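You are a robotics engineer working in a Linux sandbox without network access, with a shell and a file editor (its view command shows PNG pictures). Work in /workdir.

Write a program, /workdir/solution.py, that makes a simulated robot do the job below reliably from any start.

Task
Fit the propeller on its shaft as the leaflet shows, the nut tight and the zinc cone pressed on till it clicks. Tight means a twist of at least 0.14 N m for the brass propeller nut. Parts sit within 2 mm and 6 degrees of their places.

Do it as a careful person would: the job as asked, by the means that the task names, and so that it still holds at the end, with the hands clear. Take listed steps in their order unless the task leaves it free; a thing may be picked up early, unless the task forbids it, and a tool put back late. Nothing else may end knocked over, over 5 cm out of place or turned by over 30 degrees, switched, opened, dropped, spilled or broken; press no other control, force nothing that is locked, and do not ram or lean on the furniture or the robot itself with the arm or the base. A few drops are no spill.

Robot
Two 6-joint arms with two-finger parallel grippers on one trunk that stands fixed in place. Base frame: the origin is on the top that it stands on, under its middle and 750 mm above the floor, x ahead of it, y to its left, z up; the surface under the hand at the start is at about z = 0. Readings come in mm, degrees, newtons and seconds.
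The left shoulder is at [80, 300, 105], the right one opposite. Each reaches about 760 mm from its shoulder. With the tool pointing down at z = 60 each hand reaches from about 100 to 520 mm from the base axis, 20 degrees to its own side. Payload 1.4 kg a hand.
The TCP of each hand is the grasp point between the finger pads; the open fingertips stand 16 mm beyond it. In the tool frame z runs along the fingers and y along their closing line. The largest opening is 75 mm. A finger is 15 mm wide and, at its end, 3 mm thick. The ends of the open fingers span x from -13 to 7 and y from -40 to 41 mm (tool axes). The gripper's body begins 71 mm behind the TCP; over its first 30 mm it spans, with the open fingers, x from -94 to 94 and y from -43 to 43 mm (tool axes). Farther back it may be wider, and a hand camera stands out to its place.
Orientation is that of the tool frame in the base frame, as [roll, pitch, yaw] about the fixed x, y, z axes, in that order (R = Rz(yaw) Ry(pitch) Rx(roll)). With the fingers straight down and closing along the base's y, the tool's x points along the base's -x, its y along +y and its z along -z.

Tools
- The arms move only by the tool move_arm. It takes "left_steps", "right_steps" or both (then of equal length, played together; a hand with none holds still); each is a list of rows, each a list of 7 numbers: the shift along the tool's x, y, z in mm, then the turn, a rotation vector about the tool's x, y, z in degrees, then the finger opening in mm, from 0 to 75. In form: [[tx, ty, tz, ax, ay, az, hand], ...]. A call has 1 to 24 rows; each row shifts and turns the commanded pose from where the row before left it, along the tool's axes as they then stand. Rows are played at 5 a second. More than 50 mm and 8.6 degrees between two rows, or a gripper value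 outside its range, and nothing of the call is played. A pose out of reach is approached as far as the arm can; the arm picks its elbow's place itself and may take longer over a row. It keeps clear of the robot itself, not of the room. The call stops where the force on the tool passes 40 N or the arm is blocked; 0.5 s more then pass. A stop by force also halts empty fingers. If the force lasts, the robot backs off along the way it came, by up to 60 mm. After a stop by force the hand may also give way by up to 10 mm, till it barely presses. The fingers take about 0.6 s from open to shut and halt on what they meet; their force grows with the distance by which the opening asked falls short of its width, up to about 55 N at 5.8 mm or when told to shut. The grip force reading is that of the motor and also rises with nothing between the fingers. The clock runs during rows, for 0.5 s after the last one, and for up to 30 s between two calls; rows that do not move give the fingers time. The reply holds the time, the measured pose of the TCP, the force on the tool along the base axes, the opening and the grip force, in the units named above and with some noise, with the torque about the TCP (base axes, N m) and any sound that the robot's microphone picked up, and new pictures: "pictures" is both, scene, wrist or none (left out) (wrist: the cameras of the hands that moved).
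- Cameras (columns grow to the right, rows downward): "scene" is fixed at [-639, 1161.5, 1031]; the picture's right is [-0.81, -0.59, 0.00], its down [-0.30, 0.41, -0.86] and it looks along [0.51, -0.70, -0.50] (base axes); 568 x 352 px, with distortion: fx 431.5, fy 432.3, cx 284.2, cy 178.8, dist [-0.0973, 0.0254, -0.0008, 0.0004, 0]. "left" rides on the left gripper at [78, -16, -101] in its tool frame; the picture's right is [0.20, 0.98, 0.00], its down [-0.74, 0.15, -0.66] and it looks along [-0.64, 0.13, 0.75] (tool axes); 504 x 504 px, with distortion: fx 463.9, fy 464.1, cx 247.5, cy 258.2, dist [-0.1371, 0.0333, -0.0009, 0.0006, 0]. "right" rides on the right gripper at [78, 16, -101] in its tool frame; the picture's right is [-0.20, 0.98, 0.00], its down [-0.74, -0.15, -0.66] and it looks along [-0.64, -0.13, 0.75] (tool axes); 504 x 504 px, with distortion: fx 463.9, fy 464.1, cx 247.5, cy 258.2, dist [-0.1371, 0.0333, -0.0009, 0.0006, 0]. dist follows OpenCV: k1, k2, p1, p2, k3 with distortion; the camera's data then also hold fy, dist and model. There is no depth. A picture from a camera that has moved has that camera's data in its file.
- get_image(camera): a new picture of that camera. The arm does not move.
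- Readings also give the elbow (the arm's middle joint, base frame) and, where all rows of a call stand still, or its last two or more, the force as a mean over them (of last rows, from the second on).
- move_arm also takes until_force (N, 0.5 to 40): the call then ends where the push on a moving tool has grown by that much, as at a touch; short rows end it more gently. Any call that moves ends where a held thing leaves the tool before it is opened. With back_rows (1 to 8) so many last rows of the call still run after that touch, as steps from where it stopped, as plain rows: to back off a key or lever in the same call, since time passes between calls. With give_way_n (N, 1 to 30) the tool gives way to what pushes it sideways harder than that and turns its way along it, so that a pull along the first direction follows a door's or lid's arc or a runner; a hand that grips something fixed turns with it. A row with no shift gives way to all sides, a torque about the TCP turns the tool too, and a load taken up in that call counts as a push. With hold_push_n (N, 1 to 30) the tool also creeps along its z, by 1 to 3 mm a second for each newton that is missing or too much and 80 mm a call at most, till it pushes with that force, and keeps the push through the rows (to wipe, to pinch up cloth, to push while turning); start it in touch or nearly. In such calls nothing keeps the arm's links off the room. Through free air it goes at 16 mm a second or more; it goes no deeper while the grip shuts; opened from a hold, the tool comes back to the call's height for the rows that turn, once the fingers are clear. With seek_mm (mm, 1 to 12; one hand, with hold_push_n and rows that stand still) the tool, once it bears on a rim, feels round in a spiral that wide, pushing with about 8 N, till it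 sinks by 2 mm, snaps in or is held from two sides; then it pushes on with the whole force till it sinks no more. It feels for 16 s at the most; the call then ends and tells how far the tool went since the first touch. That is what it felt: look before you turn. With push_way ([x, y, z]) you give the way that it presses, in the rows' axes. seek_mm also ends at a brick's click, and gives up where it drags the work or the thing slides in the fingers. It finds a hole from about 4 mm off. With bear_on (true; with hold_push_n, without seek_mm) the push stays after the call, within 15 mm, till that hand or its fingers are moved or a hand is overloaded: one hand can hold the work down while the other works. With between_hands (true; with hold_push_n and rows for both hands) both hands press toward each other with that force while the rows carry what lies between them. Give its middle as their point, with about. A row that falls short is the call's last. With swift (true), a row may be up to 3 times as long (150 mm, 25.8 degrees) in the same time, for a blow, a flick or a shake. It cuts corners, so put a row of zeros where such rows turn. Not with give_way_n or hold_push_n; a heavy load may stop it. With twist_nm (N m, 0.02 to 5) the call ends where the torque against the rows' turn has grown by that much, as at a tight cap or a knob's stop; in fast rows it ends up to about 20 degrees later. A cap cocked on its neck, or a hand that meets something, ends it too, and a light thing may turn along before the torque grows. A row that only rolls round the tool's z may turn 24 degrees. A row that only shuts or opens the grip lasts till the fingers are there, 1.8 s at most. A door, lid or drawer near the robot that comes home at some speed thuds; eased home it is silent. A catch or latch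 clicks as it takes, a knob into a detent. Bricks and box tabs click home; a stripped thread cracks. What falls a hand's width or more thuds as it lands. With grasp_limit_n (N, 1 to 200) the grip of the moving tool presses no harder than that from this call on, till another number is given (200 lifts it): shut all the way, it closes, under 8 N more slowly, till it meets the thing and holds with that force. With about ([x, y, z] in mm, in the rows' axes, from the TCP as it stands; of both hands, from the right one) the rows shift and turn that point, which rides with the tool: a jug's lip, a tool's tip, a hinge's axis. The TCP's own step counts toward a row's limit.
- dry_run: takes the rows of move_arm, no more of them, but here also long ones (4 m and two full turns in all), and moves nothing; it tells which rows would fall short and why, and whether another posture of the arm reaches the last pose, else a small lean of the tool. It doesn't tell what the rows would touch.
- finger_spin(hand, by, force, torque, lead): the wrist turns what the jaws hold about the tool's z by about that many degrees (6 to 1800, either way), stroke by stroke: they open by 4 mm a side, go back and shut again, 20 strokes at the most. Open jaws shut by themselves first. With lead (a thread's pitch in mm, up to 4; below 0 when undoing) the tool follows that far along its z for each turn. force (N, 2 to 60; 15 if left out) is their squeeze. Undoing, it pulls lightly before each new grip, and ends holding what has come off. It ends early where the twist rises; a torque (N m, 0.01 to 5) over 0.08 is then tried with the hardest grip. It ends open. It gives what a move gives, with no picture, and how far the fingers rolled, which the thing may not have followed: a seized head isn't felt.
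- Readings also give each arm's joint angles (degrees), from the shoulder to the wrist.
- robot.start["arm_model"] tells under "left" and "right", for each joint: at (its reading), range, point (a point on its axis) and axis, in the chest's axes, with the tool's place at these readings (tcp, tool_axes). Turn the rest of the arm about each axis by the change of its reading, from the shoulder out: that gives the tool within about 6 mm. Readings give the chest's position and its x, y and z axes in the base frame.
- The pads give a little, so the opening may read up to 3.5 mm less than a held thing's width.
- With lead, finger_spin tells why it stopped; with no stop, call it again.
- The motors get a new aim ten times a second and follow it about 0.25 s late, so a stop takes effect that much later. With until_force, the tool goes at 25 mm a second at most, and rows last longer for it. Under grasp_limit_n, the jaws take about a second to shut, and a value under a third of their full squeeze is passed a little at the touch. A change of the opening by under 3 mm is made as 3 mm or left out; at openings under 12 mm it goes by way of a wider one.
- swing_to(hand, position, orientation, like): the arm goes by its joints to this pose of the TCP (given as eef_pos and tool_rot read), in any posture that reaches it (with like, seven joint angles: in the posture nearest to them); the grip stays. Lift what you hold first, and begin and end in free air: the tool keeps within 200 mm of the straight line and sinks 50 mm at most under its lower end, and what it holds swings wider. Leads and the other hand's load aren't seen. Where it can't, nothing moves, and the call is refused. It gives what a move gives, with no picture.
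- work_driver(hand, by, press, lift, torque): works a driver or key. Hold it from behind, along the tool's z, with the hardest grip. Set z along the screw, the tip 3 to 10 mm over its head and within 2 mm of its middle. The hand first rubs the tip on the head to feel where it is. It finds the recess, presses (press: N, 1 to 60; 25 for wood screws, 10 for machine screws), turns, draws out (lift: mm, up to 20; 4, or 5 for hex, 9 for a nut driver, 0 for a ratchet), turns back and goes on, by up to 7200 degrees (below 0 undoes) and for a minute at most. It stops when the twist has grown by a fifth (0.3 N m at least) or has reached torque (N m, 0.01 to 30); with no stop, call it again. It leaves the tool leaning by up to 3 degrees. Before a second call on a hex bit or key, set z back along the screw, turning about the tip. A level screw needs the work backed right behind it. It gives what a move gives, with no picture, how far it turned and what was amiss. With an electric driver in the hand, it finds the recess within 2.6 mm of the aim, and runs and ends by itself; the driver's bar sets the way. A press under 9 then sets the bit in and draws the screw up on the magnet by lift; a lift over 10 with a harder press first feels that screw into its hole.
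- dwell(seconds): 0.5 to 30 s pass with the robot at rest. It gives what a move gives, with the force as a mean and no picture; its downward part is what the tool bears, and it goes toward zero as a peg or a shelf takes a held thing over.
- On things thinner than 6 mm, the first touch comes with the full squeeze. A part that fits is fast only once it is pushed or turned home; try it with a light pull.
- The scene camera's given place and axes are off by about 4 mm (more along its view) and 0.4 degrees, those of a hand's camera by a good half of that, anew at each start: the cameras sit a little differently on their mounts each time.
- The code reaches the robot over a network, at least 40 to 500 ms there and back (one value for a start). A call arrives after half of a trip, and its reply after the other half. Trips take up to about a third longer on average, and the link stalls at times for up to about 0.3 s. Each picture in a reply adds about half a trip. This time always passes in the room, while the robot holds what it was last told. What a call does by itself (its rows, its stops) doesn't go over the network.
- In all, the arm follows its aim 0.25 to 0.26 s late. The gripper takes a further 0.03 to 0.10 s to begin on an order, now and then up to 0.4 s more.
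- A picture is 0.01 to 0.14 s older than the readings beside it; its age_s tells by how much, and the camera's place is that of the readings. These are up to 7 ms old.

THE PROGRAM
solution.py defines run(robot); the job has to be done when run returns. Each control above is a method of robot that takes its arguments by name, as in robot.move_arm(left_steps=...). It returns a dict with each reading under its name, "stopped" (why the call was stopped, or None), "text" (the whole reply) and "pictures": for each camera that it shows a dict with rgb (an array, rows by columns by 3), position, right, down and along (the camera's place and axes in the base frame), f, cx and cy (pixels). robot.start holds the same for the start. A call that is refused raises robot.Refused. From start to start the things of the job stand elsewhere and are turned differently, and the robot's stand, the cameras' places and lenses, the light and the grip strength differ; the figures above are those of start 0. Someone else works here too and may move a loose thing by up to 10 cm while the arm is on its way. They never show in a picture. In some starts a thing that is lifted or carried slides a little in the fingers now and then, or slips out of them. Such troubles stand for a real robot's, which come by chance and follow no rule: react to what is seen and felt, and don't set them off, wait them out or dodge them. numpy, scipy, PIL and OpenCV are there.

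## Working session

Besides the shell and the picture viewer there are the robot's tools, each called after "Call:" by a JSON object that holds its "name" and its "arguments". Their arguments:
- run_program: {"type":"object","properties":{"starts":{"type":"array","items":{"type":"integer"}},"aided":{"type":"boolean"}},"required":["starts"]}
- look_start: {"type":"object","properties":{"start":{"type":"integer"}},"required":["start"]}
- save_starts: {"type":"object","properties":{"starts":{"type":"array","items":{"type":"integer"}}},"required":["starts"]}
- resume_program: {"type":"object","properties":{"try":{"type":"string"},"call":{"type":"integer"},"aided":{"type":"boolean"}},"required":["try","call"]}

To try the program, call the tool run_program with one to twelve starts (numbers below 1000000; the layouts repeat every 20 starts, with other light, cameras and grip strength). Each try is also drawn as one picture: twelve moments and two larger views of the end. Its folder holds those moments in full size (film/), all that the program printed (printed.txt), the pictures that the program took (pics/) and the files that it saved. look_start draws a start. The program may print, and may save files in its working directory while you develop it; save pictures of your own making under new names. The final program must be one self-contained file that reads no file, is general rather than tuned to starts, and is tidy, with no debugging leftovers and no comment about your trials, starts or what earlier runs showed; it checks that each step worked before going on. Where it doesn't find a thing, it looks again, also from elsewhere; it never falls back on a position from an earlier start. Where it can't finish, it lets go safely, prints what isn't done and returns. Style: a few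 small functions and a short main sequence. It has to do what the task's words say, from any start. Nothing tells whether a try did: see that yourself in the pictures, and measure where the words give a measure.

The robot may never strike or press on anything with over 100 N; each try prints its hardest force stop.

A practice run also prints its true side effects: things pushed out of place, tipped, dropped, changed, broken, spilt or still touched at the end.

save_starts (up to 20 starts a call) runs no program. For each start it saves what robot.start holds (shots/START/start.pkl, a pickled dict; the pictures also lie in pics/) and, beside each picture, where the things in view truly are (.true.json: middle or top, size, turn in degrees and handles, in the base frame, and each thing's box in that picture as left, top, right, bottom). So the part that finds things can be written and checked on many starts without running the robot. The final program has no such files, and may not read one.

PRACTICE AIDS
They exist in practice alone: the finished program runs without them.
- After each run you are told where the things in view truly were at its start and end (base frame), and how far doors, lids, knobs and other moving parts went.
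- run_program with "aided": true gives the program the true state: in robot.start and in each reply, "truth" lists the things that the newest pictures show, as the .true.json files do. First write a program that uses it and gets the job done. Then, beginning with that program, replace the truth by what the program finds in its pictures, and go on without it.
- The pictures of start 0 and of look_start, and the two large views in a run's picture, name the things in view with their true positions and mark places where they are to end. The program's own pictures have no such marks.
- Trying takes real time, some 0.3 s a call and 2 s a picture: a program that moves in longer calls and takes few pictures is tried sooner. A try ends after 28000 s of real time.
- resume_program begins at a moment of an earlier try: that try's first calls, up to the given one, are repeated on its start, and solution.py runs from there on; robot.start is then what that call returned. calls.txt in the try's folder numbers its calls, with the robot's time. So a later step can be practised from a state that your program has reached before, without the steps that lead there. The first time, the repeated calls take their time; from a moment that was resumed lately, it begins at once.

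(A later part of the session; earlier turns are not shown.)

```bash
cd /workdir && cat src/d_plan.py src/e_find.py src/f_parts.py src/g_bench.py
```

```text
# ---------------------------------------------------------------- keeping clear

class Thing:
    """Something on the bench: how it looks, the room it takes, and its pose once that is known."""

    def __init__(self, name, model, colour=None, solid=None, T=None, margin=0):
        self.name, self.model, self.colour, self.T, self.margin = name, model, colour, T, margin
        self.solid = [body for body in solid or model if not body.hole]
        self.skin = np.vstack([body.surface(max(5, body.r.max() / 4)) for body in self.solid])


def hand_balls(arm, opening):
    """Centres and radii of balls that fill the hand, in the tool frame."""
    corners = finger_corners(opening)
    cuts = np.concatenate([corners, (corners[:, 1:] + corners[:, :-1]) / 2], 1)
    groups = [(np.linspace(cuts[:, :, [0, 3]], cuts[:, :, [1, 2]], 4).reshape(-1, 3), 0),
              (grid(np.linspace(-94, 8, 11), np.linspace(-56, 56, 5), [-66]), 8),
              (grid([-78, -44, -10], [-42, 0, 42], [-90]), 18),
              (grid([-44], [0], [-120, -145]), 36), (grid([-44], [0], [-170]), 52),
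              (apply(arm.mount, grid([-19, 0, 19], [-19, 0, 19], [-21, -2])), 7),
              (np.linspace(arm.mount[:3, 3] - [0, 0, 20], [-5, 0, -150], 5), 9)]
    return np.vstack([g[0] for g in groups]), np.concatenate([np.full(len(c), r) for c, r in groups])


def clearance(centres, radii, things):
    """Least gap between each set of balls and the things; counted up to 30 mm."""
    radii = np.broadcast_to(radii, centres.shape[:-1])
    bottoms = centres[..., 2] - radii
    gaps = np.full(bottoms.shape, 30.)
    for thing in things:
        if thing.T is not None:
            low = bottoms < apply(thing.T, thing.skin)[:, 2].max() + 30
            gap = gap_to(thing.solid, apply(inv(thing.T), centres[low])) - radii[low] - thing.margin
            gaps[low] = np.minimum(gaps[low], gap)
    return gaps.min(-1)


def room(arm, q, things, opening=None, load=None):
    """Clearance of the arm at joint angles q; `load` holds points of what it carries."""
    centres, radii = hand_balls(arm, opening or max(arm.opening, arm.read("gripper_width")))
    if load is not None:
        centres, radii = np.vstack([centres, load]), np.r_[radii, np.zeros(len(load))]
    elbow, end, _ = links_of(q, arm.base)
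    forearm = np.linspace(elbow[..., :3, 3], end[..., :3, 3], 5, axis=-2)
    return clearance(np.concatenate([apply(arm.hand(q), centres), forearm], -2), np.r_[radii, np.full(5, 42)], things)


def route(arm, goal, things, load=None):
    """A smooth path of joint angles to the goal that keeps clear of things."""
    ends = np.array([arm.now(), arm.joints(goal)])
    straight = np.linspace(*ends, 4)
    length = norm(np.diff(apply(arm.hand(straight), [[0, 0, 0], [80, 0, -100]]), axis=0), axis=-1).sum(0).max()
    t = np.linspace(0, 1, int(length / 16) + 6)[:, None]
    blend = np.c_[(1 - t) ** 3, 3 * t * (1 - t) ** 2, 3 * t * t * (1 - t), t ** 3]
    first, last = room(arm, ends, things, load=load)
    wanted = np.minimum(np.minimum(first + .15 * length * t, last + .15 * length * (1 - t)), 22)[:, 0] - 2
    best, tries = straight, straight[None]
    for spread in np.geomspace(25, 6, 14):
        lack = np.maximum(wanted - room(arm, blend @ tries, things, load=load), 0)
        k = (lack.max(1) + lack.mean(1) + .02 * norm(tries - straight, axis=(1, 2))).argmin()
        best, worst = tries[k], lack[k].max()
        if worst < 1:
            break
        tries = np.repeat(best[None], 30, 0)
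        tries[1:, 1:3] = np.clip(best[1:3] + spread * RANDOM.normal(size=(29, 2, 6)), LOWEST, HIGHEST)
    if worst > 10:
        raise Trouble(f"there is no free way for the {arm.side} hand")
    return blend @ best


def travel(arm, goal, things, load=None):
    arm.follow(route(arm, goal, things, load))


def viewpoints(arm, target, things, distance, yaw=0, pitch=10, load=None):
    """Hand poses that show the target between the fingers, those nearest to the wish first."""
    wishes = grid(np.arange(-105, 106, 15), np.arange(-20, 46, 5), distance * np.array([.85, 1, 1.2, 1.45, 1.8]))
    hands = tool([0, 0, 0], arm.bearing(target) + wishes[:, 0], wishes[:, 1])
    sight = wishes[:, 2:] * unit(np.array([0, -.12, 1]))
    hands[:, :3, 3] = target - apply(hands @ arm.mount, sight[:, None])[:, 0]
    cost = np.abs(wishes[:, 0] - yaw) / 30 + np.abs(wishes[:, 1] - pitch) / 12 + 6 * np.abs(np.log(wishes[:, 2] / distance))
    hands = hands[np.argsort(cost)]
    hands = hands[arm.spare(hands) > 2][:150]
    return hands[room(arm, arm.joints(hands), things, load=load) > 22]


# ---------------------------------------------------------------- finding the large things

WORK_AREA = np.arange(70, 580, 2.), np.arange(-560, 561, 2.)


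def spots(view, colour, size, level):
    """Places at the height `level` where a patch of about that size has the colour, the clearest first."""
    points = grid(*WORK_AREA, [level])
    patch = view.at(view.mask(colour), view.pixel(points)).reshape(len(WORK_AREA[0]), -1)
    merit = cv2.GaussianBlur(patch, (0, 0), size / 6) - cv2.GaussianBlur(patch, (0, 0), size / 3)
    peak = ((merit == cv2.dilate(merit, np.ones((int(size / 3),) * 2))) & (merit > .1)).ravel()
    return points[peak][np.argsort(-merit.ravel()[peak])]


def nudged(T, x):
    """Poses shifted and turned about their own origin, along the base axes."""
    return pose(T[:3, 3] + x[..., :3], x[..., 3:]) @ pose(-T[:3, 3]) @ T


def hunt(views, thing, T, spread):
    """Moves a slab about until it covers its colour in the views and leaves as little of it outside as it can."""
    slab = thing.model[0]
    rims = [along(slab.loop(slab.z[-1], slab.r[0] + out), 22)[0] for out in (-40, -18, -6, 6, 18, 40)]
    points, signs = np.vstack(rims), np.repeat([1, 1, 1, -1, -1, -1], [len(rim) for rim in rims])
    images = [2 * view.mask(thing.colour) - 1 for view in views]
    tries = RANDOM.normal(size=(1500, 6)) * spread
    for _ in range(9):
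        placed = apply(nudged(T, tries), points)
        merit = sum(view.at(image + .6, view.pixel(placed)) @ signs for view, image in zip(views, images))
        best = tries[np.argsort(((tries / spread) ** 2).sum(1) - merit)[:30]]
        tries = RANDOM.multivariate_normal(best.mean(0), 1.5 * np.cov(best.T), 300)
    return nudged(T, best.mean(0))


def sight(view, thing, guesses, trust):
    """A measurement of where a thing stands before the camera, with its weights; None if it doesn't show."""
    fits = [fit([view], thing.model, T, (12, 12, 12, 5, 5, 5), ((14, 10, 8), (6, 4, 3), (3, 2, 2))) for T in guesses]
    T, score, info = max(fits, key=lambda f: f[1], default=(None, 0, None))
    if score > .53:
        spread = inv(info) / trust + np.diag([.6, .6, .6, .15, .15, .15]) ** 2
        return view, thing, view.camera @ T, inv(np.linalg.cholesky(spread))


def sight_stand(view, stand):
    """Works in a picture whose pose is still some degrees off."""
    guesses = [hunt([view], stand, pose(spot - [0, 0, 12], [0, 0, yaw]), (30, 30, 15, 3, 3, 20))
               for spot in spots(view, stand.colour, 220, 12)[:1] for yaw in range(0, 180, 30)]
    return sight(view, stand, guesses + ([] if stand.T is None else [stand.T]), .25)


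def calibrate(arms, sights):
    """Fits the joints' offsets, and the places of the things that lie flat on the table, to the measurements."""
    firsts = {thing: inv(view.camera) @ seen for view, thing, seen, _ in sights[::-1]}

    def misfit(x):
        for arm, offsets in zip(arms, x[:12].reshape(2, 6)):
            arm.offsets = offsets
        for thing, (px, py, yaw) in zip(firsts, x[12:].reshape(-1, 3)):
            thing.T = pose([px, py, 0], [0, 0, yaw])
        errors = [arm.offsets / JOINT_SPREAD for arm in arms]
        for view, thing, seen, weights in sights:
            error = inv(seen) @ view.place() @ thing.T
            errors.append(weights @ parts_of(error if error[0, 0] > 0 else error @ spin("z", 180)))
        return np.concatenate(errors)

    start = np.concatenate([arm.offsets for arm in arms] + [parts_of(T)[[0, 1, 5]] for T in firsts.values()])
    misfit(least_squares(misfit, start, loss="soft_l1", max_nfev=15).x)


# ---------------------------------------------------------------- finding the parts

class Part(Thing):
    """A part to be fitted.

    `seat` is the height of its foot on the shaft. It is `width` wide where it is best pinched: at the height `grip`,
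    with the fingers raised by `pitch`. It may be found at the `tilts`, and comes to stand if it is let go at a tilt
    under `topples`; `lying` is its tilt on its side. `period` is its symmetry.
    """

    def __init__(self, name, model, colour, seat, width, grip, pitch=30, tilts=(0, 25), topples=30, lying=None,
                 period=0, solid=None):
        super().__init__(name, model, colour, solid, margin=3)
        self.seat, self.width, self.grip, self.pitch = seat, width, grip, pitch
        self.topples, self.lying, self.period = topples, lying, period
        self.height = max(body.z[-1] for body in model)
        self.opening = min(width + 16, OPEN)
        self.face = np.vstack([body.surface(3, 1) for body in model if not body.hole])
        self.rests = [spin("z", way) @ spin("y", tilt) @ spin("z", yaw) for tilt in tilts
                      for way in (range(0, 360, 30) if tilt % 180 else [0]) for yaw in np.arange(0, period or 1, 22.5)]
        self.lost, self.home, self.fitted = True, False, False

    def lowest(self, T):
        return apply(T, self.skin)[..., 2].min(-1)

    def centre(self, T=None):
        return ((self.T if T is None else T) @ up(self.height / 2))[..., :3, 3]

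    def seen_at(self, T):
        """Takes note of its pose; one that is nearly upright is taken as upright."""
        if tilt_of(T) < 9:
            T = pose(self.centre(T)) @ spin("z", yaw_of(T)) @ up(-self.height / 2)
        self.T, self.lost = T, False


def make_parts():
    return [Part("thrust washer", ring(19.4, 9, 8.85, 1.5), "brass", 50, 38, 8, 40),
            Part("propeller", PROPELLER, "grey", 59, 56, 50, tilts=[0], topples=5, period=360,
                 solid=[rod(28, 0, 56), rod(98, 4, 39)]),
            Part("sleeve", SLEEVE, "orange", 71, 40, 50.5, 35, (0, 20, 55, 80, 180), topples=10, lying=79, period=90),
            Part("spacer", ring(15.2, 8, 8.8, 1.2), "grey", 124, 30, 7.5),
            Part("lock washer", ring(15.92, 2.5, 6.4, .9), "grey", 132, 32, 2.5),
            Part("nut", NUT, "brass", 134.5, 25, 9, tilts=(0, 30), period=60),
            Part("cone", CONE, "grey", 148, 32, 8, tilts=(0, 25, 122), topples=42, lying=122)]


def best_of(scored):
    return max(scored, key=lambda pair: pair[1])


def edge_match(view, model, T):
    """Share of a model's edges that the picture shows, with all directions counting alike."""
    pixels, normals = view.trace(T, *view.outline(model, T))
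    if len(pixels) < 12:
        return 0.
    distance, clear = view.nearest_edges(pixels, normals, 2)
    way = (np.arctan2(normals[:, 1], normals[:, 0]) * 6 / np.pi % 6).astype(int) % 6
    shares = np.bincount(way, clear * np.exp(-(distance / 1.2) ** 2), 6) / (np.bincount(way, minlength=6) + 1)
    return shares.mean()


def colour_match(view, part, T):
    """Shares of the part's face and of a band round it that have its colour, and the share of it that is in view."""
    pixels, hull = view.pixel(apply(T, part.face)), view.hull(apply(T, part.face))
    band = (cv2.dilate(hull, np.ones((21, 21))) - cv2.dilate(hull, np.ones((9, 9)))) & view.free
    mask, shown = view.mask(part.colour), view.at(view.free, pixels).mean()
    return view.at(mask, pixels).mean() / (shown + 1e-6), (mask * band).sum() / (band.sum() + 1), shown


def judge(view, part, T):
    """How well a part lying at this pose explains the picture, from 0 to 1."""
    inside, outside, shown = colour_match(view, part, T)
    colour = np.clip(.5 + inside, 0, 1) * (1 - .6 * outside)
    return edge_match(view, part.model, T) * colour * min(1, shown / .8)


def recognise(view, part, spot):
    """Poses in which the part fits the patch at `spot`, with their scores."""
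    pixel, guesses = view.pixel([spot]), []
    for rest in part.rests:
        rest = pose(-apply(rest, part.face).mean(0)) @ rest
        place = view.on_level(pixel, (9 if rest[2, 2] > .99 else 2) - part.lowest(rest))[0]
        guesses.append(snap(view, part.model, pose(place) @ rest, .35 * part.width))
    guesses = guesses[:1] + sorted(guesses[1:], key=lambda guess: -guess[1])[:6]
    fits = [fit([view], part.model, T, (8, 8, 5, 8, 8, 15))[0] for T, _ in guesses]
    aloft = [max(0, part.lowest(T) - 18, -part.lowest(T)) for T in fits]
    return [(T, judge(view, part, T) * np.exp(-(a / 14) ** 2)) for T, a in zip(fits, aloft)]


def examine(first, second, part):
    """Settles how a part lies from two views; gives its score."""
    guesses, scored = [(part.T, second, first)], []
    for one, other in (first, second), (second, first):
        guesses += [(T, other, one) for T, score in recognise(one, part, part.centre()) if score > .25]
    for guess, one, other in guesses:
        T = fit([one], part.model, snap(one, part.model, guess, 9)[0], (4, 4, 4, 8, 8, 10))[0]
        U = fit([other], part.model, snap(other, part.model, T, 6)[0], (3, 3, 3, 3, 3, 4))[0]
        scored.append((T if one is second else U, np.sqrt(judge(one, part, T) * judge(other, part, U))))
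    T, score = best_of(scored)
    log('   examine', part.name, part.centre(T), 'tilt %.0f score %.2f' % (tilt_of(T), score), sorted([(round(float(s), 2), round(tilt_of(U))) for U, s in scored])[::-1][1:4], 'true', [(t['centre'], t['tilt']) for t in [truth(second.arm.reply, KEY[part.name])] if t])  #DEV
    note(second, part.model, T)  #DEV
    part.seen_at(T)
    return score


def track(view, part, spread=6, least=.35):
    """Finds a part again near where it was, and gives its score; if it isn't there, it counts as lost."""
    fits = [fit([view], part.model, guess, (spread, spread, spread, 5, 5, 8))[0]
            for guess in (part.T, snap(view, part.model, part.T, 2 * spread)[0])]
    T, score = best_of([(T, judge(view, part, T)) for T in fits])
    log('   track', part.name, part.centre(T), 'tilt %.0f score %.2f' % (tilt_of(T), score))  #DEV
    note(view, part.model, T)  #DEV
    part.lost = score < least
    if not part.lost:
        part.seen_at(T)
    return score


# ---------------------------------------------------------------- the bench

class Bench:
    """The arms, and all that is known about what stands before them."""

    def __init__(self, robot):
        self.robot = robot
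        self.arms = self.left, self.right = Arm(robot, "left"), Arm(robot, "right")
        self.stand = Thing("stand", STAND, "blue", margin=1)
        self.leaflet = Thing("leaflet", LEAFLET, "grey", [rod(141, -90, 0, 4, longer=69, at=LEAFLET[0].at)], margin=5)
        self.boards = {arm: Thing("board", BOARD, "wood", BOARD + PEGS) for arm in self.arms}
        self.table = Thing("table", [rod(1000, -99, 0, 4)], T=pose())
        self.supports = [self.table, *self.boards.values()]
        self.lid = Thing("what loose parts may reach up to", [rod(1000, -99, 55, 4)], T=pose())
        self.parts, self.out, self.held = make_parts(), set(self.arms), None
        self.robot_parts = [Thing("arm's foot", [rod(50, 0, 150)], T=pose(arm.base)) for arm in self.arms]
        self.robot_parts.append(Thing("trunk", [rod(70, 0, 400)], T=pose()))
        self.other_hand = Thing("other hand", [Body([(-230, 100), (-70, 100), (16, 45)], 4)])
        self.unseen = [Thing("what is not seen yet", [rod(600, 0, 80, 4)], T=pose()),
                       Thing("what is not seen yet", [rod(100, 0, 300, 4, longer=500)], T=pose([560, 0, 0]))]

    def loose(self):
        return [part for part in self.parts if not part.fitted]

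    def things(self, arm, but=None):
        """All that an arm has to keep clear of."""
        self.other_hand.T = self.other(arm).pose()
        known = [self.stand, self.leaflet, *self.supports, *self.parts, *self.robot_parts, *self.unseen]
        return [thing for thing in known + [self.other_hand] if thing is not but]

    def on_shaft(self, T, within=8):
        return norm((T - self.stand.T)[:2, 3]) < within

    def other(self, arm):
        return self.right if arm is self.left else self.left

    def arms_for(self, point):
        """The arms, the nearer one first."""
        return sorted(self.arms, key=lambda arm: norm(point - arm.base))

    def go(self, arm, hand, part=None, hold=None):
        """Brings a hand, and the part that it holds, to a pose, high over what lies about."""
        if self.other(arm) in self.out:
            self.park(self.other(arm))
        self.out.add(arm)
        load = None if part is None else apply(inv(hold), part.skin)
        rise(arm, load)
        travel(arm, hand, self.things(arm, part) + [self.lid], load)

    def park(self, arm):
        rise(arm)
        travel(arm, high_pose(arm, -20), self.things(arm) + [self.lid])
        self.out.discard(arm)

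    def view_of(self, arm, target, distance, yaw=0, pitch=10):
        things = [thing for thing in self.things(arm) if thing is not self.other_hand] + [self.lid]
        arm.opening = OPEN
        for hand in viewpoints(arm, np.array(target, float), things, distance, yaw, pitch)[:1]:
            self.go(arm, hand)
        return arm.look()


def rise(arm, load=None, height=70):
    """Lifts the fingertips, and what they carry, straight up to a height."""
    points = np.vstack([finger_corners(arm.opening)[:, 0].reshape(-1, 3), *([] if load is None else [load])])
    lack = height - apply(arm.pose(), points)[:, 2].min()
    if lack > 3:
        arm.slide(up(lack) @ arm.pose(), 15)


def high_pose(arm, inward, pitch=5):
    """The hand drawn in, high over the table, swung by `inward` toward the middle."""
    yaw = -arm.sign * inward
    return pose(arm.base) @ spin("z", yaw) @ tool([180, 0, 175], 0, pitch)


def measure_stand(bench, arm, sights):
    """Finds the stand and looks at it from several sides, which also shows how far the arm's readings are off."""
    for inward in (55, 30, 75, 10):
        arm.follow([arm.joints(high_pose(arm, inward))])
        first = sight_stand(arm.look(), bench.stand)
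        if first:
            break
    else:
        raise Trouble("the shaft stand was not found")
    sights.append(first)
    for distance, yaw, pitch in ((270, 0, 10), (250, 50, 10), (250, -50, 10), (330, 0, 25)):
        calibrate(bench.arms, sights)
        view = bench.view_of(arm, bench.stand.T[:3, 3] + [0, 0, 45], distance, yaw, pitch)
        sights += filter(None, [sight_stand(view, bench.stand)])
    calibrate(bench.arms, sights)


def measure_board(bench, arm, sights, aims):
    """Finds an arm's board and looks it over; gives the views."""
    travel(arm, high_pose(arm, 0), bench.things(arm))
    board, views = bench.boards[arm], [arm.look()]
    earlier = [s[0] for s in sights if s[0].arm is arm]
    board.T = hunt(views + earlier, board, pose([290, arm.base[1], 0]), (50, 90, 2, .3, .3, 8))
    views += [bench.view_of(arm, board.T[:3, 3] + aim, 300, 0, -5) for aim in aims]
    board.T = hunt(views, board, board.T, (15, 15, 2, .3, .3, 3))
    sights += filter(None, [sight(view, board, [board.T], .04) for view in views])
    return views


def in_reach(bench, spot):
    """Whether a loose part could lie there: not in the leaflet, the stand's boss or the robot."""
    solid = [bench.leaflet, *bench.robot_parts]
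    return clearance(spot[None] + [0, 0, 16], 0, solid) > -8 and norm(spot[:2] - bench.stand.T[:2, 3]) > 40


def spot_parts(bench, views, parts):
    """Finds the parts in the views; gives, for each, its likely poses with their scores, the best first."""
    found = []
    for view in views:
        view.place()
        for part in parts:
            for spot in spots(view, part.colour, 150 if part.name == "propeller" else part.width, 14)[:8]:
                if in_reach(bench, spot):
                    T, score = best_of(recognise(view, part, spot))
                    found.append((score * (1.15 - norm(T[:3, 3] - view.eye()) / 1500), part, T))
    found.sort(key=lambda f: -f[0])
    kept = []
    for score, part, T in found:
        if score > .25 and all(norm(part.centre(T) - other.centre(U)) > 22 for _, other, U in kept):
            kept.append((score, part, T))
    return {part: [(T, score) for score, other, T in kept if other is part] for part in parts}


def survey(bench):
    """Finds everything on the bench."""
    sights = []
    for arm in bench.arms:
        arm.slide(high_pose(arm, 0), 35)
    bench.park(bench.right)
    measure_stand(bench, bench.left, sights)
    left_views = measure_board(bench, bench.left, sights, [(20, -110, 0), (20, 0, 0)])
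    bench.park(bench.left)
    bench.out.add(bench.right)
    measure_stand(bench, bench.right, sights)
    right_views = measure_board(bench, bench.right, sights, grid([-60, 110], [-100, 0, 100], [0])[[0, 2, 5, 4, 3]])
    calibrate(bench.arms, sights)
    views = left_views + right_views + [s[0] for s in sights if s[1] is bench.stand]
    for view in views:
        view.place()
    bench.leaflet.T = hunt(views, bench.leaflet, pose([560, 25, 0]), (40, 90, .5, .1, .5, 4))
    propeller = bench.parts[1]
    found = {**spot_parts(bench, left_views, [propeller]),
             **spot_parts(bench, right_views, [part for part in bench.parts if part is not propeller])}
    for part, poses in found.items():
        if poses:
            part.seen_at(poses[0][0])
    bench.unseen = [Thing("what stands beside the boards", [rod(600, 0, 120, 4)], T=pose([300, board.T[1, 3] + 950 * arm.sign, 0]))
                    for arm, board in bench.boards.items()]
```

```bash
cd /workdir && cat src/h_take.py src/i_fit.py src/j_job.py; cat dev/rec.py
```

```text
# ---------------------------------------------------------------- taking a part

TIP = SHAFT.z[-1]
HOVER = TIP + 14


def update_parts(bench, view, but=None):
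    """Checks the loose parts that a view should show, and looks in it for those that are lost."""
    parts = [part for part in bench.loose() if part is not but]
    for part in parts:
        if not part.lost and colour_match(view, part, part.T)[2] > .9:
            track(view, part)
    known = [part for part in bench.loose() if not part.lost]
    for part, poses in spot_parts(bench, [view], [part for part in bench.loose() if part.lost]).items():
        for T, score in poses[::-1]:
            if score > .33 and all(norm(part.centre(T) - other.centre()) > 20 for other in known):
                log('   found', part.name, part.centre(T), 'tilt %.0f score %.2f' % (tilt_of(T), score))  #DEV
                part.seen_at(T)


def confirm(bench, part):
    """Has a close look at a part, and a second one from the side unless it plainly stands upright."""
    arm = bench.arms_for(part.centre())[0]
    view = bench.view_of(arm, part.centre(), 240, 0, 0)
    score = track(view, part, 10)
    update_parts(bench, view, but=part)
    if not part.lost and (score < .6 or tilt_of(part.T) > 9):
        side = np.sign(arm.bearing(bench.boards[arm].T[:3, 3]) - arm.bearing(part.centre()))
        part.lost = examine(view, bench.view_of(arm, part.centre(), 200, -55 * side, 10), part) < .36
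    return not part.lost


def locate(bench, part):
    """Makes sure where a part lies. If it isn't where it was, looks for it all over the table, nearby first."""
    last = bench.boards[bench.right].T[:3, 3] if part.T is None else part.centre()
    aims = sorted(grid([160, 310, 460], np.arange(-450, 451, 150), [0]), key=lambda aim: norm(aim - last))
    for aim in [last * [1, 1, 0], *aims]:
        if not part.lost and confirm(bench, part):
            return
        update_parts(bench, bench.view_of(bench.arms_for(aim)[0], aim, 300, 0, -5))
    raise Trouble(f"the {part.name} was not found")


def holds(part, pitches):
    """Hand poses in a part's frame, and how poor each is."""
    yaw, pitch, higher = grid(np.arange(30, 390, 60 if part.period == 60 else 10), pitches, [0, 2, 4]).T
    hands = up(part.grip + higher) @ tool([0, 0, 0], yaw, pitch) @ pose(-PINCH)
    return hands, np.abs(np.abs(pitch) - part.pitch) / 15 + higher / 2


def strain(arm, hands, lift):
    """How awkward it is to reach these poses and to rise from them; infinite where the arm can't."""
    spare = np.minimum(arm.spare(hands), arm.spare(up(lift) @ hands))
    twist = np.nan_to_num(np.abs(arm.joints(hands)[..., 4:]) @ [1 / 40, 1 / 80])
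    return np.where(spare > 2, 5 / np.maximum(spare, 2) + twist, np.inf)


def crowding(bench, arm, part, hands):
    """How tight it is for the open hand at these poses and above them; infinite where it would touch."""
    others = [thing for thing in bench.things(arm, part) if thing not in bench.supports + [bench.other_hand]]
    q = arm.joints(up([0, 10, 25, 50])[:, None] @ hands)
    gap = room(arm, q, others, part.opening).min(0)
    below = room(arm, q[0], bench.supports, part.opening)
    return np.where((gap > 0) & (below > -1), 6 / (np.maximum(gap, 0) + 2) + np.maximum(1 - below, 0), np.inf)


def cheapest(bench, arm, part, hands, cost, lift, count):
    """Of hand poses with a cost, those that can be used: their indices and whole costs, the cheapest first."""
    cost = cost + strain(arm, hands, lift)
    kept = np.argsort(cost)[:min(count, np.isfinite(cost).sum())]
    if len(kept):
        cost[kept] += crowding(bench, arm, part, hands[kept])
    return sorted([(k, cost[k]) for k in kept if np.isfinite(cost[k])], key=lambda pair: pair[1])


def seat_for(bench, arm, part, hold):
    """The pose in which a part so held is best put on the shaft, and its cost."""
    yaws = np.arange(0, 360, 10.)
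    if part.name == "sleeve":
        yaws = yaw_of(bench.parts[1].T) + np.arange(0, 360, 90)
    seats, low = pose(bench.stand.T[:3, 3]) @ up(part.seat) @ spin("z", yaws), max(75 - part.seat, 10)
    for k, cost in cheapest(bench, arm, part, up(low) @ seats @ hold, 0 * yaws, HOVER + 5 - part.seat - low, 8):
        return seats[k], cost
    return None, np.inf


def free_spots(bench, arm, part):
    """A few places on an arm's board that are handy and far from other things."""
    places = apply(bench.boards[arm].T, grid(np.arange(-80, 81, 20), np.arange(-70, 71, 20), [9]))
    taken = [apply(thing.T, thing.skin) for thing in [bench.stand, bench.leaflet, bench.boards[arm], *bench.parts]
             if thing.T is not None and thing is not part]
    taken = np.vstack(taken)
    free = norm(places[:, None, :2] - taken[taken[:, 2] > 10, :2], axis=-1).min(1)
    merit, spots = np.minimum(free, 70) - np.abs(norm(places - arm.base, axis=1) - 290) / 8, []
    for place in places[np.argsort(-merit)]:
        if all(norm(place - spot) > 40 for spot in spots):
            spots.append(place)
    return np.array(spots[:3])


def rest_for(bench, arm, part, hold):
    """The pose in which a part so held is best put down to be taken anew, and its cost."""
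    tilts = [*np.linspace(-part.topples, part.topples, 5), *([part.lying, -part.lying] if part.lying else [])]
    spot, yaw, tilt = grid(range(3), np.arange(-120, 121, 15), tilts).T
    places = free_spots(bench, arm, part)[spot.astype(int)]
    rests = spin("z", arm.bearing(places[0]) + yaw) @ spin("y", tilt) @ spin("z", -yaw_of(hold))
    rests = pose(places - part.centre(rests) * [1, 1, 0]) @ up(-part.lowest(rests)) @ rests
    cost = spot / 2 + np.where(np.abs(tilt) <= part.topples, np.abs(tilt) / 15, 6 + 5 * np.abs(np.cos(np.radians(yaw))))
    for k, cost in cheapest(bench, arm, part, rests @ hold, cost, 70, 80):
        return rests[k], cost
    return None, np.inf


def choose_hold(bench, arm, part, pitches, goal_for):
    """The best hold on a part as it lies that also serves at a goal; None if there is none."""
    ways, cost = holds(part, pitches)
    gap = clearance(apply(part.T, part.skin), 0, bench.supports)
    hands = up(-gap * (abs(gap) < 12)) @ part.T @ ways
    best, least = None, np.inf
    usable = cheapest(bench, arm, part, hands, cost, 70, 900)
    for k, cost in usable[::len(usable) // 60 + 1]:
        if cost < least and (cost := cost + goal_for(bench, arm, part, ways[k])[1]) < least:
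            best, least = ways[k], cost
    log('   plan', part.name, goal_for.__name__, len(usable), 'cost %.1f' % least, '' if best is None else ('pitch %.0f' % (180 - tilt_of(best)), apply(best, [PINCH])[0] - [0, 0, part.grip], arm.joints(part.T @ best)))  #DEV
    return best


def in_hand(view, part, hold):
    """The hand's pose in the frame of the part that it holds; the part may have slid or tipped in the fingers."""
    hand, fits = view.arm.hand(view.q), []
    for tilt in (0, -8, 8, -16, 16, -28, 28):
        guess = hand @ pose(PINCH) @ spin("y", tilt) @ pose(-PINCH) @ inv(hold)
        for T in (guess, snap(view, part.model, guess, 7)[0]):
            T = fit([view], part.model, T, (3, 1, 3, 3, 6, 6), ((10, 7, 5), (5, 3), (3, 2, 2)), hand)[0]
            fits.append((T, edge_match(view, part.model, T) - .03 * (tilt != 0)))
        if best_of(fits)[1] > .55:
            break
    T, score = best_of(fits)
    log('   in hand', part.name, parts_of(pose(-PINCH) @ inv(hand) @ T @ hold @ pose(PINCH)), 'score %.2f' % score)  #DEV
    note(view, part.model, T)  #DEV
    if score < .25:
        raise Trouble(f"the {part.name} is not seen in the fingers")
    return inv(T) @ hand


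def pick(bench, arm, part, hold):
    """Picks a part up by a hold; gives the hold that came of it."""
    over = part.T @ hold
    bench.go(arm, up(max(85 - over[2, 3], 35)) @ over)
    arm.opening = part.opening
    for height in (35, 12):
        arm.slide(up(height) @ part.T @ hold)
        track(arm.look(), part, 4, least=.28)
        if part.lost:
            raise Trouble(f"the {part.name} is not where it was")
    arm.slide(part.T @ hold, 4, until_force=10)
    if part.height < 6 and (hold @ pose(PINCH))[2, 3] > part.grip + 1:
        arm.sink(4, 1, 3)
    log('   at grasp, miss', (part.T @ hold)[:3, 3] - arm.pose()[:3, 3])  #DEV
    hold = bench.held = inv(part.T) @ arm.pose()
    if abs(arm.fingers(0) - part.width + 1.5) > 2.5:
        arm.fingers(part.opening)
        raise Trouble(f"the {part.name} was not gripped")
    rise(arm, apply(inv(hold), part.skin), HOVER if bench.on_shaft(part.T) else 70)
    return in_hand(arm.look(), part, hold)


def put_down(bench, arm, part, hold):
    rest = rest_for(bench, arm, part, hold)[0]
    if rest is None:
        raise Trouble(f"there is no place to put the {part.name} down")
    log('   put down', part.name, part.centre(rest), 'tilt %.0f' % tilt_of(rest))  #DEV
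    bench.go(arm, up(65) @ rest @ hold, part, hold)
    arm.slide(up(7) @ rest @ hold, 15)
    arm.sink(12, 1.5, 4)
    arm.fingers(part.opening)
    bench.held = None
    upright = pose(part.centre(rest) * [1, 1, 0] + [0, 0, 9]) @ spin("z", yaw_of(rest))
    part.seen_at(upright if tilt_of(rest) < part.topples + 5 else rest)


def fetch(bench, part):
    """Takes a part so that it can be put on the shaft, if need be by putting it down better first."""
    for _ in range(4):
        for other in [other for other in bench.loose() if other.lost and other is not part] + [part]:
            locate(bench, other)
        choices = [(seat_for, np.arange(20, 46, 5)), (rest_for, np.arange(-130, 131, 5))]
        for (goal_for, pitches), arm in product(choices, bench.arms_for(part.centre())):
            hold = choose_hold(bench, arm, part, pitches, goal_for)
            if hold is not None:
                break
        else:
            raise Trouble(f"the {part.name} can't be reached")
        hold = bench.held = pick(bench, arm, part, hold)
        if 12 < 180 - tilt_of(hold) < 50 and seat_for(bench, arm, part, hold)[0] is not None:
            return arm, hold
        put_down(bench, arm, part, hold)
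    raise Trouble(f"the {part.name} could not be taken well")


# ---------------------------------------------------------------- putting a part on the shaft

THREAD_START, THREAD_PITCH = 11.5, 1.75


def see_shaft(bench, view):
    """How far from its known place the shaft appears in a view, as a shift; None if it doesn't show."""
    top = bench.stand.T @ up(TIP - 15)
    model = [body.moved(inv(top) @ thing.T, drawn=thing.name != "spacer") for thing in (bench.stand, *bench.parts)
             if thing not in bench.loose() for body in thing.model if body is not SHAFT]
    model.append(SHAFT.moved(up(15 - TIP)))
    T, score, info = fit([view], model, snap(view, model, top, 7)[0], (2, 2, 2, .3, .3, .3), ((4, 3), (3, 2, 2)))
    log('   shaft', T[:3, 3] - top[:3, 3], 'score %.2f' % score)  #DEV
    note(view, model, T)  #DEV
    return T[:3, 3] - top[:3, 3] if score > .22 else None


def see_on_shaft(bench, view, part, heights, turns=(0,)):
    """Looks for a part at these heights over its seat; gives its pose as seen and its height, or None twice."""
    shift = see_shaft(bench, view)
    seat = pose(bench.stand.T[:3, 3] + (0 if shift is None else shift)) @ up(part.seat) @ spin("z", yaw_of(part.T))
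    fits = []
    for height, turn in product(heights, turns):
        model = part.model + [SHAFT.moved(up(-part.seat - height), drawn=False)] * (part.name != "cone")
        T = fit([view], model, seat @ up(height) @ spin("z", turn), (1, 1, 4, 2, 2, 10))[0]
        fits.append((T, edge_match(view, model, T) * (norm((T - seat)[:2, 3]) < 4)))
    T, score = best_of(fits)
    note(view, part.model, T)  #DEV
    log('   on shaft', part.name, parts_of(inv(seat) @ T), 'score %.2f' % score, 'true', true_offset(view.arm.reply, part))  #DEV
    return (T, (T - seat)[2, 3]) if score > .3 else (None, None)


def aim(bench, arm, part, hold, goal, shifts):
    """Looks at the held part over the shaft's tip; gives the hold, and the seat as it is seen from there."""
    lift = up(HOVER - part.seat)
    for _ in range(2):
        arm.slide(lift @ pose(np.mean(shifts or [[0, 0, 0]], 0)) @ goal @ hold)
        view = arm.look()
        hold = bench.held = in_hand(view, part, hold)
        view.hide(apply(arm.pose() @ inv(hold), part.skin))
        shift = np.zeros(3) if part.name == "propeller" else see_shaft(bench, view)
        if shift is None:
            raise Trouble("the shaft is not seen")
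        shifts.append(shift)
        log('   aim', part.name, (arm.pose() @ inv(hold) - pose(shift) @ goal)[:3, 3] + [0, 0, part.seat], 'yaw %.0f' % yaw_of(arm.pose()), 'true', true_offset(arm.reply, part))  #DEV
    return hold, pose(np.mean(shifts, 0)) @ goal


def height_of(arm, hold, seat):
    return (arm.pose() @ inv(hold) - seat)[2, 3]


def wiggle(arm, hold, radius, twist):
    """Works the held part down a little, in circles."""
    s = np.linspace(0, 1, 25)[1:]
    swell, phase = np.minimum(1, 5 * np.minimum(s, 1 - s)), 6 * np.pi * s
    shifts = np.c_[radius * swell * np.cos(phase), radius * swell * np.sin(phase), -5 * s]
    path = pose(shifts) @ arm.pose() @ inv(hold) @ spin("z", twist * np.sin(2 * np.pi * s)) @ hold
    arm.follow(arm.joints(path), 1.6, until_force=12)


def find_hole(bench, arm, part, hold):
    """Brings the part over the shaft's tip; where it lands on the tip, tries round about. Gives hold and seat."""
    goal, on_tip = seat_for(bench, arm, part, hold)[0], TIP - part.seat
    bench.go(arm, up(HOVER + 5 - part.seat) @ goal @ hold, part, hold)
    step, shifts = 1.8 if part.seat > 130 else 4.5, []
    for way in [0, 0], [-1, 0], [1, 0], [0, 1], [0, -1], [-2, 0], [2, 0]:
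        hold, seat = aim(bench, arm, part, hold, goal, shifts)
        seat = pose(step * apply(spin("z", yaw_of(seat @ hold)), [[*way, 0]])[0]) @ seat
        arm.approach(up(on_tip + 3) @ seat @ hold)
        log('   over', way, (arm.pose() @ inv(hold) - seat)[:3, 3], 'true', true_offset(arm.reply, part))  #DEV
        if not arm.sink(11, 1, 5) and height_of(arm, hold, seat) < on_tip - 1.5:
            wiggle(arm, hold, 1.2, 0)
            arm.sink(max(height_of(arm, hold, seat) - on_tip + 8, 1), 1, 6)
        log('   then', (arm.pose() @ inv(hold) - seat)[:3, 3] - [0, 0, on_tip], 'true', true_offset(arm.reply, part))  #DEV
        if height_of(arm, hold, seat) < on_tip - 6:
            return hold, seat
        arm.slide(up(8) @ arm.pose())
    raise Trouble(f"the {part.name} did not go over the shaft")


def lower(bench, arm, part, hold, seat):
    """Takes the part down the shaft, as far as it slides and the hand can follow."""
    heights = np.arange(height_of(arm, hold, seat), THREAD_START if part.name == "nut" else 0, -.5)
    placed = pose(bench.stand.T[:3, 3] + up(part.seat)[:3, 3] - seat[:3, 3]) @ seat
    free = np.cumprod(room(arm, arm.joints(up(heights) @ placed @ hold), [bench.stand]) > -1) if len(heights) else []
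    bottom = height_of(arm, hold, seat) - .5 * sum(free)
    for _ in range(6):
        arm.sink(height_of(arm, hold, seat) - bottom + .5, 2.5, 6)
        log('   height %.1f of %.1f' % (height_of(arm, hold, seat), bottom), 'true', true_offset(arm.reply, part))  #DEV
        if height_of(arm, hold, seat) < bottom + 3.5:
            return
        wiggle(arm, hold, 1.8, 6 * (part.name == "sleeve"))
        if height_of(arm, hold, seat) < bottom + 1:
            return


def press(arm):
    """Pushes the held cone down till it clicks; False if it doesn't."""
    for force in (20, 26, 32):
        if "snap" not in arm.heard and "click" not in arm.heard:
            arm.sink(12 + force / 4, 2, force)
            log('   pressed', arm.reply.get('heard'), arm.read('contact_force'))  #DEV
    if arm.read("contact_force")[2] > 10:
        arm.slide(up(2) @ arm.pose())
    return "snap" in arm.heard or "click" in arm.heard


def let_go(bench, arm, part):
    """Opens the hand and draws it off upward."""
    arm.fingers(max(part.opening, arm.opening))
    bench.held = None
    rise(arm, height=HOVER + part.height / 2 if bench.on_shaft(arm.pose(), 40) else 70)


def put_on(bench, part):
    arm, hold = fetch(bench, part)
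    arm.heard = ""
    hold, seat = find_hole(bench, arm, part, hold)
    if part.name == "cone":
        part.home = press(arm)
    else:
        lower(bench, arm, part, hold, seat)
    part.T = pose(bench.stand.T[:3, 3]) @ up(part.seat) @ spin("z", yaw_of(seat))
    let_go(bench, arm, part)


def make_safe(bench, part):
    """After trouble: lets go of the part where the shaft bears it, or else puts it down, and lifts the hand."""
    for arm in list(bench.out):
        if bench.held is not None:
            part.T, part.lost = arm.pose() @ inv(bench.held), True
            if arm.holding() and not (bench.on_shaft(part.T) and part.T[2, 3] < TIP - 4):
                put_down(bench, arm, part, bench.held)
        let_go(bench, arm, part)


def is_down(bench, part):
    """Whether a part that was let go at the shaft has reached its seat; the nut, its thread."""
    if part.T is None or not bench.on_shaft(part.T, 30):
        return False
    target = bench.stand.T[:3, 3] + [0, 0, (TIP + part.seat + part.height) / 2]
    view = bench.view_of(next(iter(bench.out)), target, 240, 0, 10)
    rest = THREAD_START if part.name == "nut" else 0
    T, height = see_on_shaft(bench, view, part, [rest])
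    if T is None:
        T, height = see_on_shaft(bench, view, part, np.arange(0, TIP + 2 - part.seat, 3.), (0, 30))
    part.lost = T is None
    if not part.lost:
        part.seen_at(pose(bench.stand.T[:3, 3]) @ up(part.seat + height) @ spin("z", yaw_of(T)))
    return not part.lost and height < rest + 3 and (part.home or part.name != "cone")


# ---------------------------------------------------------------- tightening the nut

TIGHT, WIDE = .4, 54


def stroke_for(bench, nut):
    """The arm and hold that turn the nut farthest at a time, and the range of the hand's yaw."""
    options = []
    for arm, pitch in product(bench.arms, range(15, 46, 5)):
        hold, yaws = up(nut.grip + 1) @ tool([0, 0, 0], 0, pitch) @ pose(-PINCH), np.arange(-112, 113, 2.)
        yaws += arm.bearing(nut.centre())
        hands = pose(bench.stand.T[:3, 3]) @ up(nut.seat) @ spin("z", yaws) @ hold
        usable = np.isfinite(strain(arm, hands, 35))
        things = [thing for thing in bench.things(arm, nut) if thing not in bench.parts[2:] + [bench.other_hand]]
        usable[usable] = room(arm, arm.joints(hands[usable]), things, WIDE) > 8
        for run in np.split(yaws, np.flatnonzero(~usable)):
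            if len(run) > 1:
                span = run[-1] - run[1]
                stroke = 120 if span >= 122 else 60
                middle = np.clip(arm.bearing(nut.centre()), run[1] + stroke / 2, run[-1] - stroke / 2)
                merit = min(span, stroke + 10) - abs(pitch - 28) / 3 - abs(middle - arm.bearing(nut.centre())) / 4
                options.append(((arm, hold, middle - stroke / 2, middle + stroke / 2), merit))
    return best_of(options)[0]


def by_flats(nut, foot, hold, most):
    """The hand's pose at the nut's flats, turned back as far as it may be."""
    return pose(foot) @ spin("z", most + 4 - (most + 4 - yaw_of(nut.T) - 30) % 60) @ hold


def swing(arm, foot, yaw):
    """Turns the gripped nut clockwise, bearing on it lightly. Gives the angle, and whether the twist ended it."""
    s, start = np.linspace(0, 1, 25)[1:], yaw_of(arm.pose())
    turn = spin("z", ((yaw - start + 180) % 360 - 180) * s)
    free = arm.follow(arm.joints(pose(foot) @ up(-s) @ turn @ pose(-foot) @ arm.pose()), twist_nm=TIGHT)
    return (start - yaw_of(arm.pose()) + 180) % 360 - 180, not free


def see_nut(bench, arm, nut):
    """Updates the nut's height and turn; gives its foot as it is seen from the hand."""
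    for _ in range(2):
        view = arm.look()
        T, height = see_on_shaft(bench, view, nut, nut.T[2, 3] - nut.seat + np.array([0, 2, -2]), (0, 20, -20))
        if T is not None:
            nut.T = pose(bench.stand.T[:3, 3]) @ up(nut.seat + height) @ spin("z", yaw_of(T))
            return T[:3, 3]
        arm.slide(up(6) @ arm.pose())
    raise Trouble("the nut is not seen on the shaft")


def tighten(bench, nut):
    """Turns the nut down stroke by stroke, until it has twice withstood the full twist on its seat."""
    arm, hold, least, most = stroke_for(bench, nut)
    log('   strokes', arm.side, 'pitch %.0f' % (180 - tilt_of(hold)), least, most)  #DEV
    foot, stops, doubt = nut.T[:3, 3], 0, True
    bench.go(arm, up(30) @ by_flats(nut, foot, hold, most))
    arm.opening = WIDE
    for stroke in range(80):
        arm.slide(by_flats(nut, foot, hold, most))
        if doubt or stroke % 4 == 0:
            foot = see_nut(bench, arm, nut)
        if stops >= 2 and nut.T[2, 3] < nut.seat + 2.6:
            return let_go(bench, arm, nut)
        if stops > 4:
            raise Trouble("the nut jammed before it was down")
        arm.slide(by_flats(nut, foot, hold, most), 5)
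        doubt = abs(arm.fingers(0) - nut.width + 1) > 1.8
        if not doubt:
            turned, doubt = swing(arm, foot, least)
            log('   stroke', stroke, 'w', arm.read('gripper_width'), 'turned %.0f' % turned, doubt, 'M', arm.read('ft_torque') * 100, 'F', arm.read('contact_force'), 'true', true_offset(arm.reply, nut))  #DEV
            stops = stops * (turned < 20) + doubt
            sunk = up(-min(THREAD_PITCH * turned / 360, max(nut.T[2, 3] - nut.seat, 0)))
            foot, nut.T = apply(sunk, [foot])[0], sunk @ pose(nut.T[:3, 3]) @ spin("z", yaw_of(arm.pose()) - 30)
        else: log('   not flats', arm.read('gripper_width'))  #DEV
        arm.fingers(WIDE)
    raise Trouble("the nut did not come tight")


# ---------------------------------------------------------------- the job

def fit_part(bench, part):
    """Puts a part on the shaft and sees that it is down; after trouble, looks at how things stand and goes on."""
    for attempt in range(10):
        try:
            if attempt:
                make_safe(bench, part)
            if not is_down(bench, part):
                put_on(bench, part)
                if not is_down(bench, part):
                    raise Trouble("it is not down on its seat")
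            if part.name == "nut":
                tighten(bench, part)
            part.T[2, 3], part.fitted = part.seat, True
            return
        except Trouble as trouble:
            print(f"{part.name}: {trouble}")
            log('!! TROUBLE', trouble)  #DEV
    raise Trouble(f"the {part.name} could not be fitted")


def clear_hands(bench):
    """Lets go of what is still held and draws the hands back, as far as that can be done."""
    for _ in range(3):
        try:
            for part in bench.loose()[:1]:
                make_safe(bench, part)
            for arm in list(bench.out):
                bench.park(arm)
            return
        except (Trouble, bench.robot.Refused) as trouble:
            print(f"clearing the hands: {trouble}")


def run(robot):
    robot = Rec(robot)  #DEV
    bench = Bench(robot)
    try:
        survey(bench)
        for part in bench.parts:
            log('==', part.name)  #DEV
            STATES.append(state_of(bench))  #DEV
            fit_part(bench, part)
        log('== DONE', time.process_time())  #DEV
    except (Trouble, robot.Refused) as trouble:
        print(f"Stopped: {trouble}. Not fitted: {', '.join(part.name for part in bench.loose())}.")
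        log('!! FAILED', trouble)  #DEV
    except Exception: import traceback; log('!! FAILED', traceback.format_exc()); print('CRASH')  #DEV
    clear_hands(bench)
    robot.save(states=STATES, notes=save_notes(), poses=POSES)  #DEV


# ---- development recorder
import pickle, time, sys
def log(*a): print(*a, file=open('log.txt', 'a'))
np.set_printoptions(suppress=True, linewidth=200, precision=1)
class Rec:
    def __init__(s, robot):
        s.r = robot; s.start = robot.start; s.Refused = robot.Refused; s.n = 0; s.calls = [s.strip(robot.start)]; s.last = robot.start
    def strip(s, r):
        r = dict(r); r['pictures'] = {k: {a: b for a, b in v.items() if a != 'rgb'} for k, v in (r.get('pictures') or {}).items()}; return r
    def __getattr__(s, name):
        def f(**kw):
            r = getattr(s.r, name)(**kw); s.n += 1; s.last = r; s.calls.append(s.strip(r))
            side = 'left' if 'left_steps' in kw or kw.get('hand') == 'left' else 'right'
            rows = np.array(kw.get(side + '_steps', [[0] * 7]))
            if name != 'dry_run':
                log(f'  #{s.n} t{r["t"]} {side[0]} n{len(rows)} d{rows[:, :6].sum(0)} w{rows[-1, 6]:.0f}', {k: v for k, v in kw.items() if 'steps' not in k}, '->', r[side + '_eef_pos'], 'F', r[side + '_contact_force'], 'M', r[side + '_ft_torque'], 'w', r[side + '_gripper_width'], 'g', r[side + '_grip_force'], '|'.join(l for l in r['text'].split('\n') if not l.startswith(('left', 'right', 'chest', 't:', 'truth'))), {k: v for k, v in r.items() if not k.startswith(('left', 'right', 'chest')) and k not in ('t', 'truth', 'text', 'stopped', 'pictures')} or '')
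            return r
        return f
    def save(s, **extra): pickle.dump(dict(calls=s.calls, **extra), open('log.pkl', 'wb'))
def truth(r, name):
    for t in r.get('truth', []):
        if name in t['name']: return t
KEY={'thrust washer':'thrust','sleeve':'sleeve','spacer':'spacer','lock washer':'lock w','nut':'propeller nut','cone':'cone','propeller':'white prop'}
STATES=[]; NOTES=[]; POSES=[]; TRUE={}
def note(view, model, T):
    if view.arm is not None: NOTES.append((id(view), view, view.pixel(apply(T, view.outline(model, T)[0])), view.arm.robot.n if hasattr(view.arm.robot,'n') else 0)); POSES.append((NOTES[-1][3], view.arm.side, sys._getframe(1).f_code.co_name, getattr(sys._getframe(1).f_locals.get('part'), 'name', ''), T.copy()))
def true_offset(r, part):
    t = truth(r, KEY[part.name]); s = truth(r, 'shaft stand')
    if s: TRUE['stand'] = s
    s = TRUE.get('stand')
    if t and s: return f"{np.array(t['centre']) - [*s['centre'][:2], part.height / 2]} tilt {t['tilt']} yaw {t['yaw']}"
def save_notes():
    out = {}
    for i, view, px, n in NOTES: out.setdefault(i, [n, view.arm.side, []])[2].append(px.astype(np.float32))
    return list(out.values())
def state_of(bench):
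    return dict(n=bench.robot.n, arms=[(a.offsets, a.mount, a.cast, a.opening) for a in bench.arms], poses=[None if t.T is None else t.T.copy() for t in (bench.stand, bench.leaflet, *bench.boards.values(), *bench.parts)], fitted=[p.fitted for p in bench.parts], lost=[p.lost for p in bench.parts], out=[a.side for a in bench.out])
def restore(robot, st):
    global find_mount, colour_cast
    find_mount = lambda *a: None; colour_cast = lambda *a: None
    robot.start = dict(robot.start); robot.start['pictures'] = {'left': {'rgb': 0}, 'right': {'rgb': 0}}
    bench = Bench(robot); bench.unseen = []; robot.n = st["n"]; robot.calls = robot.calls[:1] + [dict(pictures={})] * st["n"]
    for a, v in zip(bench.arms, st['arms']): a.offsets, a.mount, a.cast, a.opening = v
    for t, T in zip((bench.stand, bench.leaflet, *bench.boards.values(), *bench.parts), st['poses']): t.T = T
    for p, f in zip(bench.parts, st['fitted']): p.fitted = f
    for p, f in zip(bench.parts, st['lost']): p.lost = f
    bench.out = {a for a in bench.arms if a.side in st['out']}
    return bench
```

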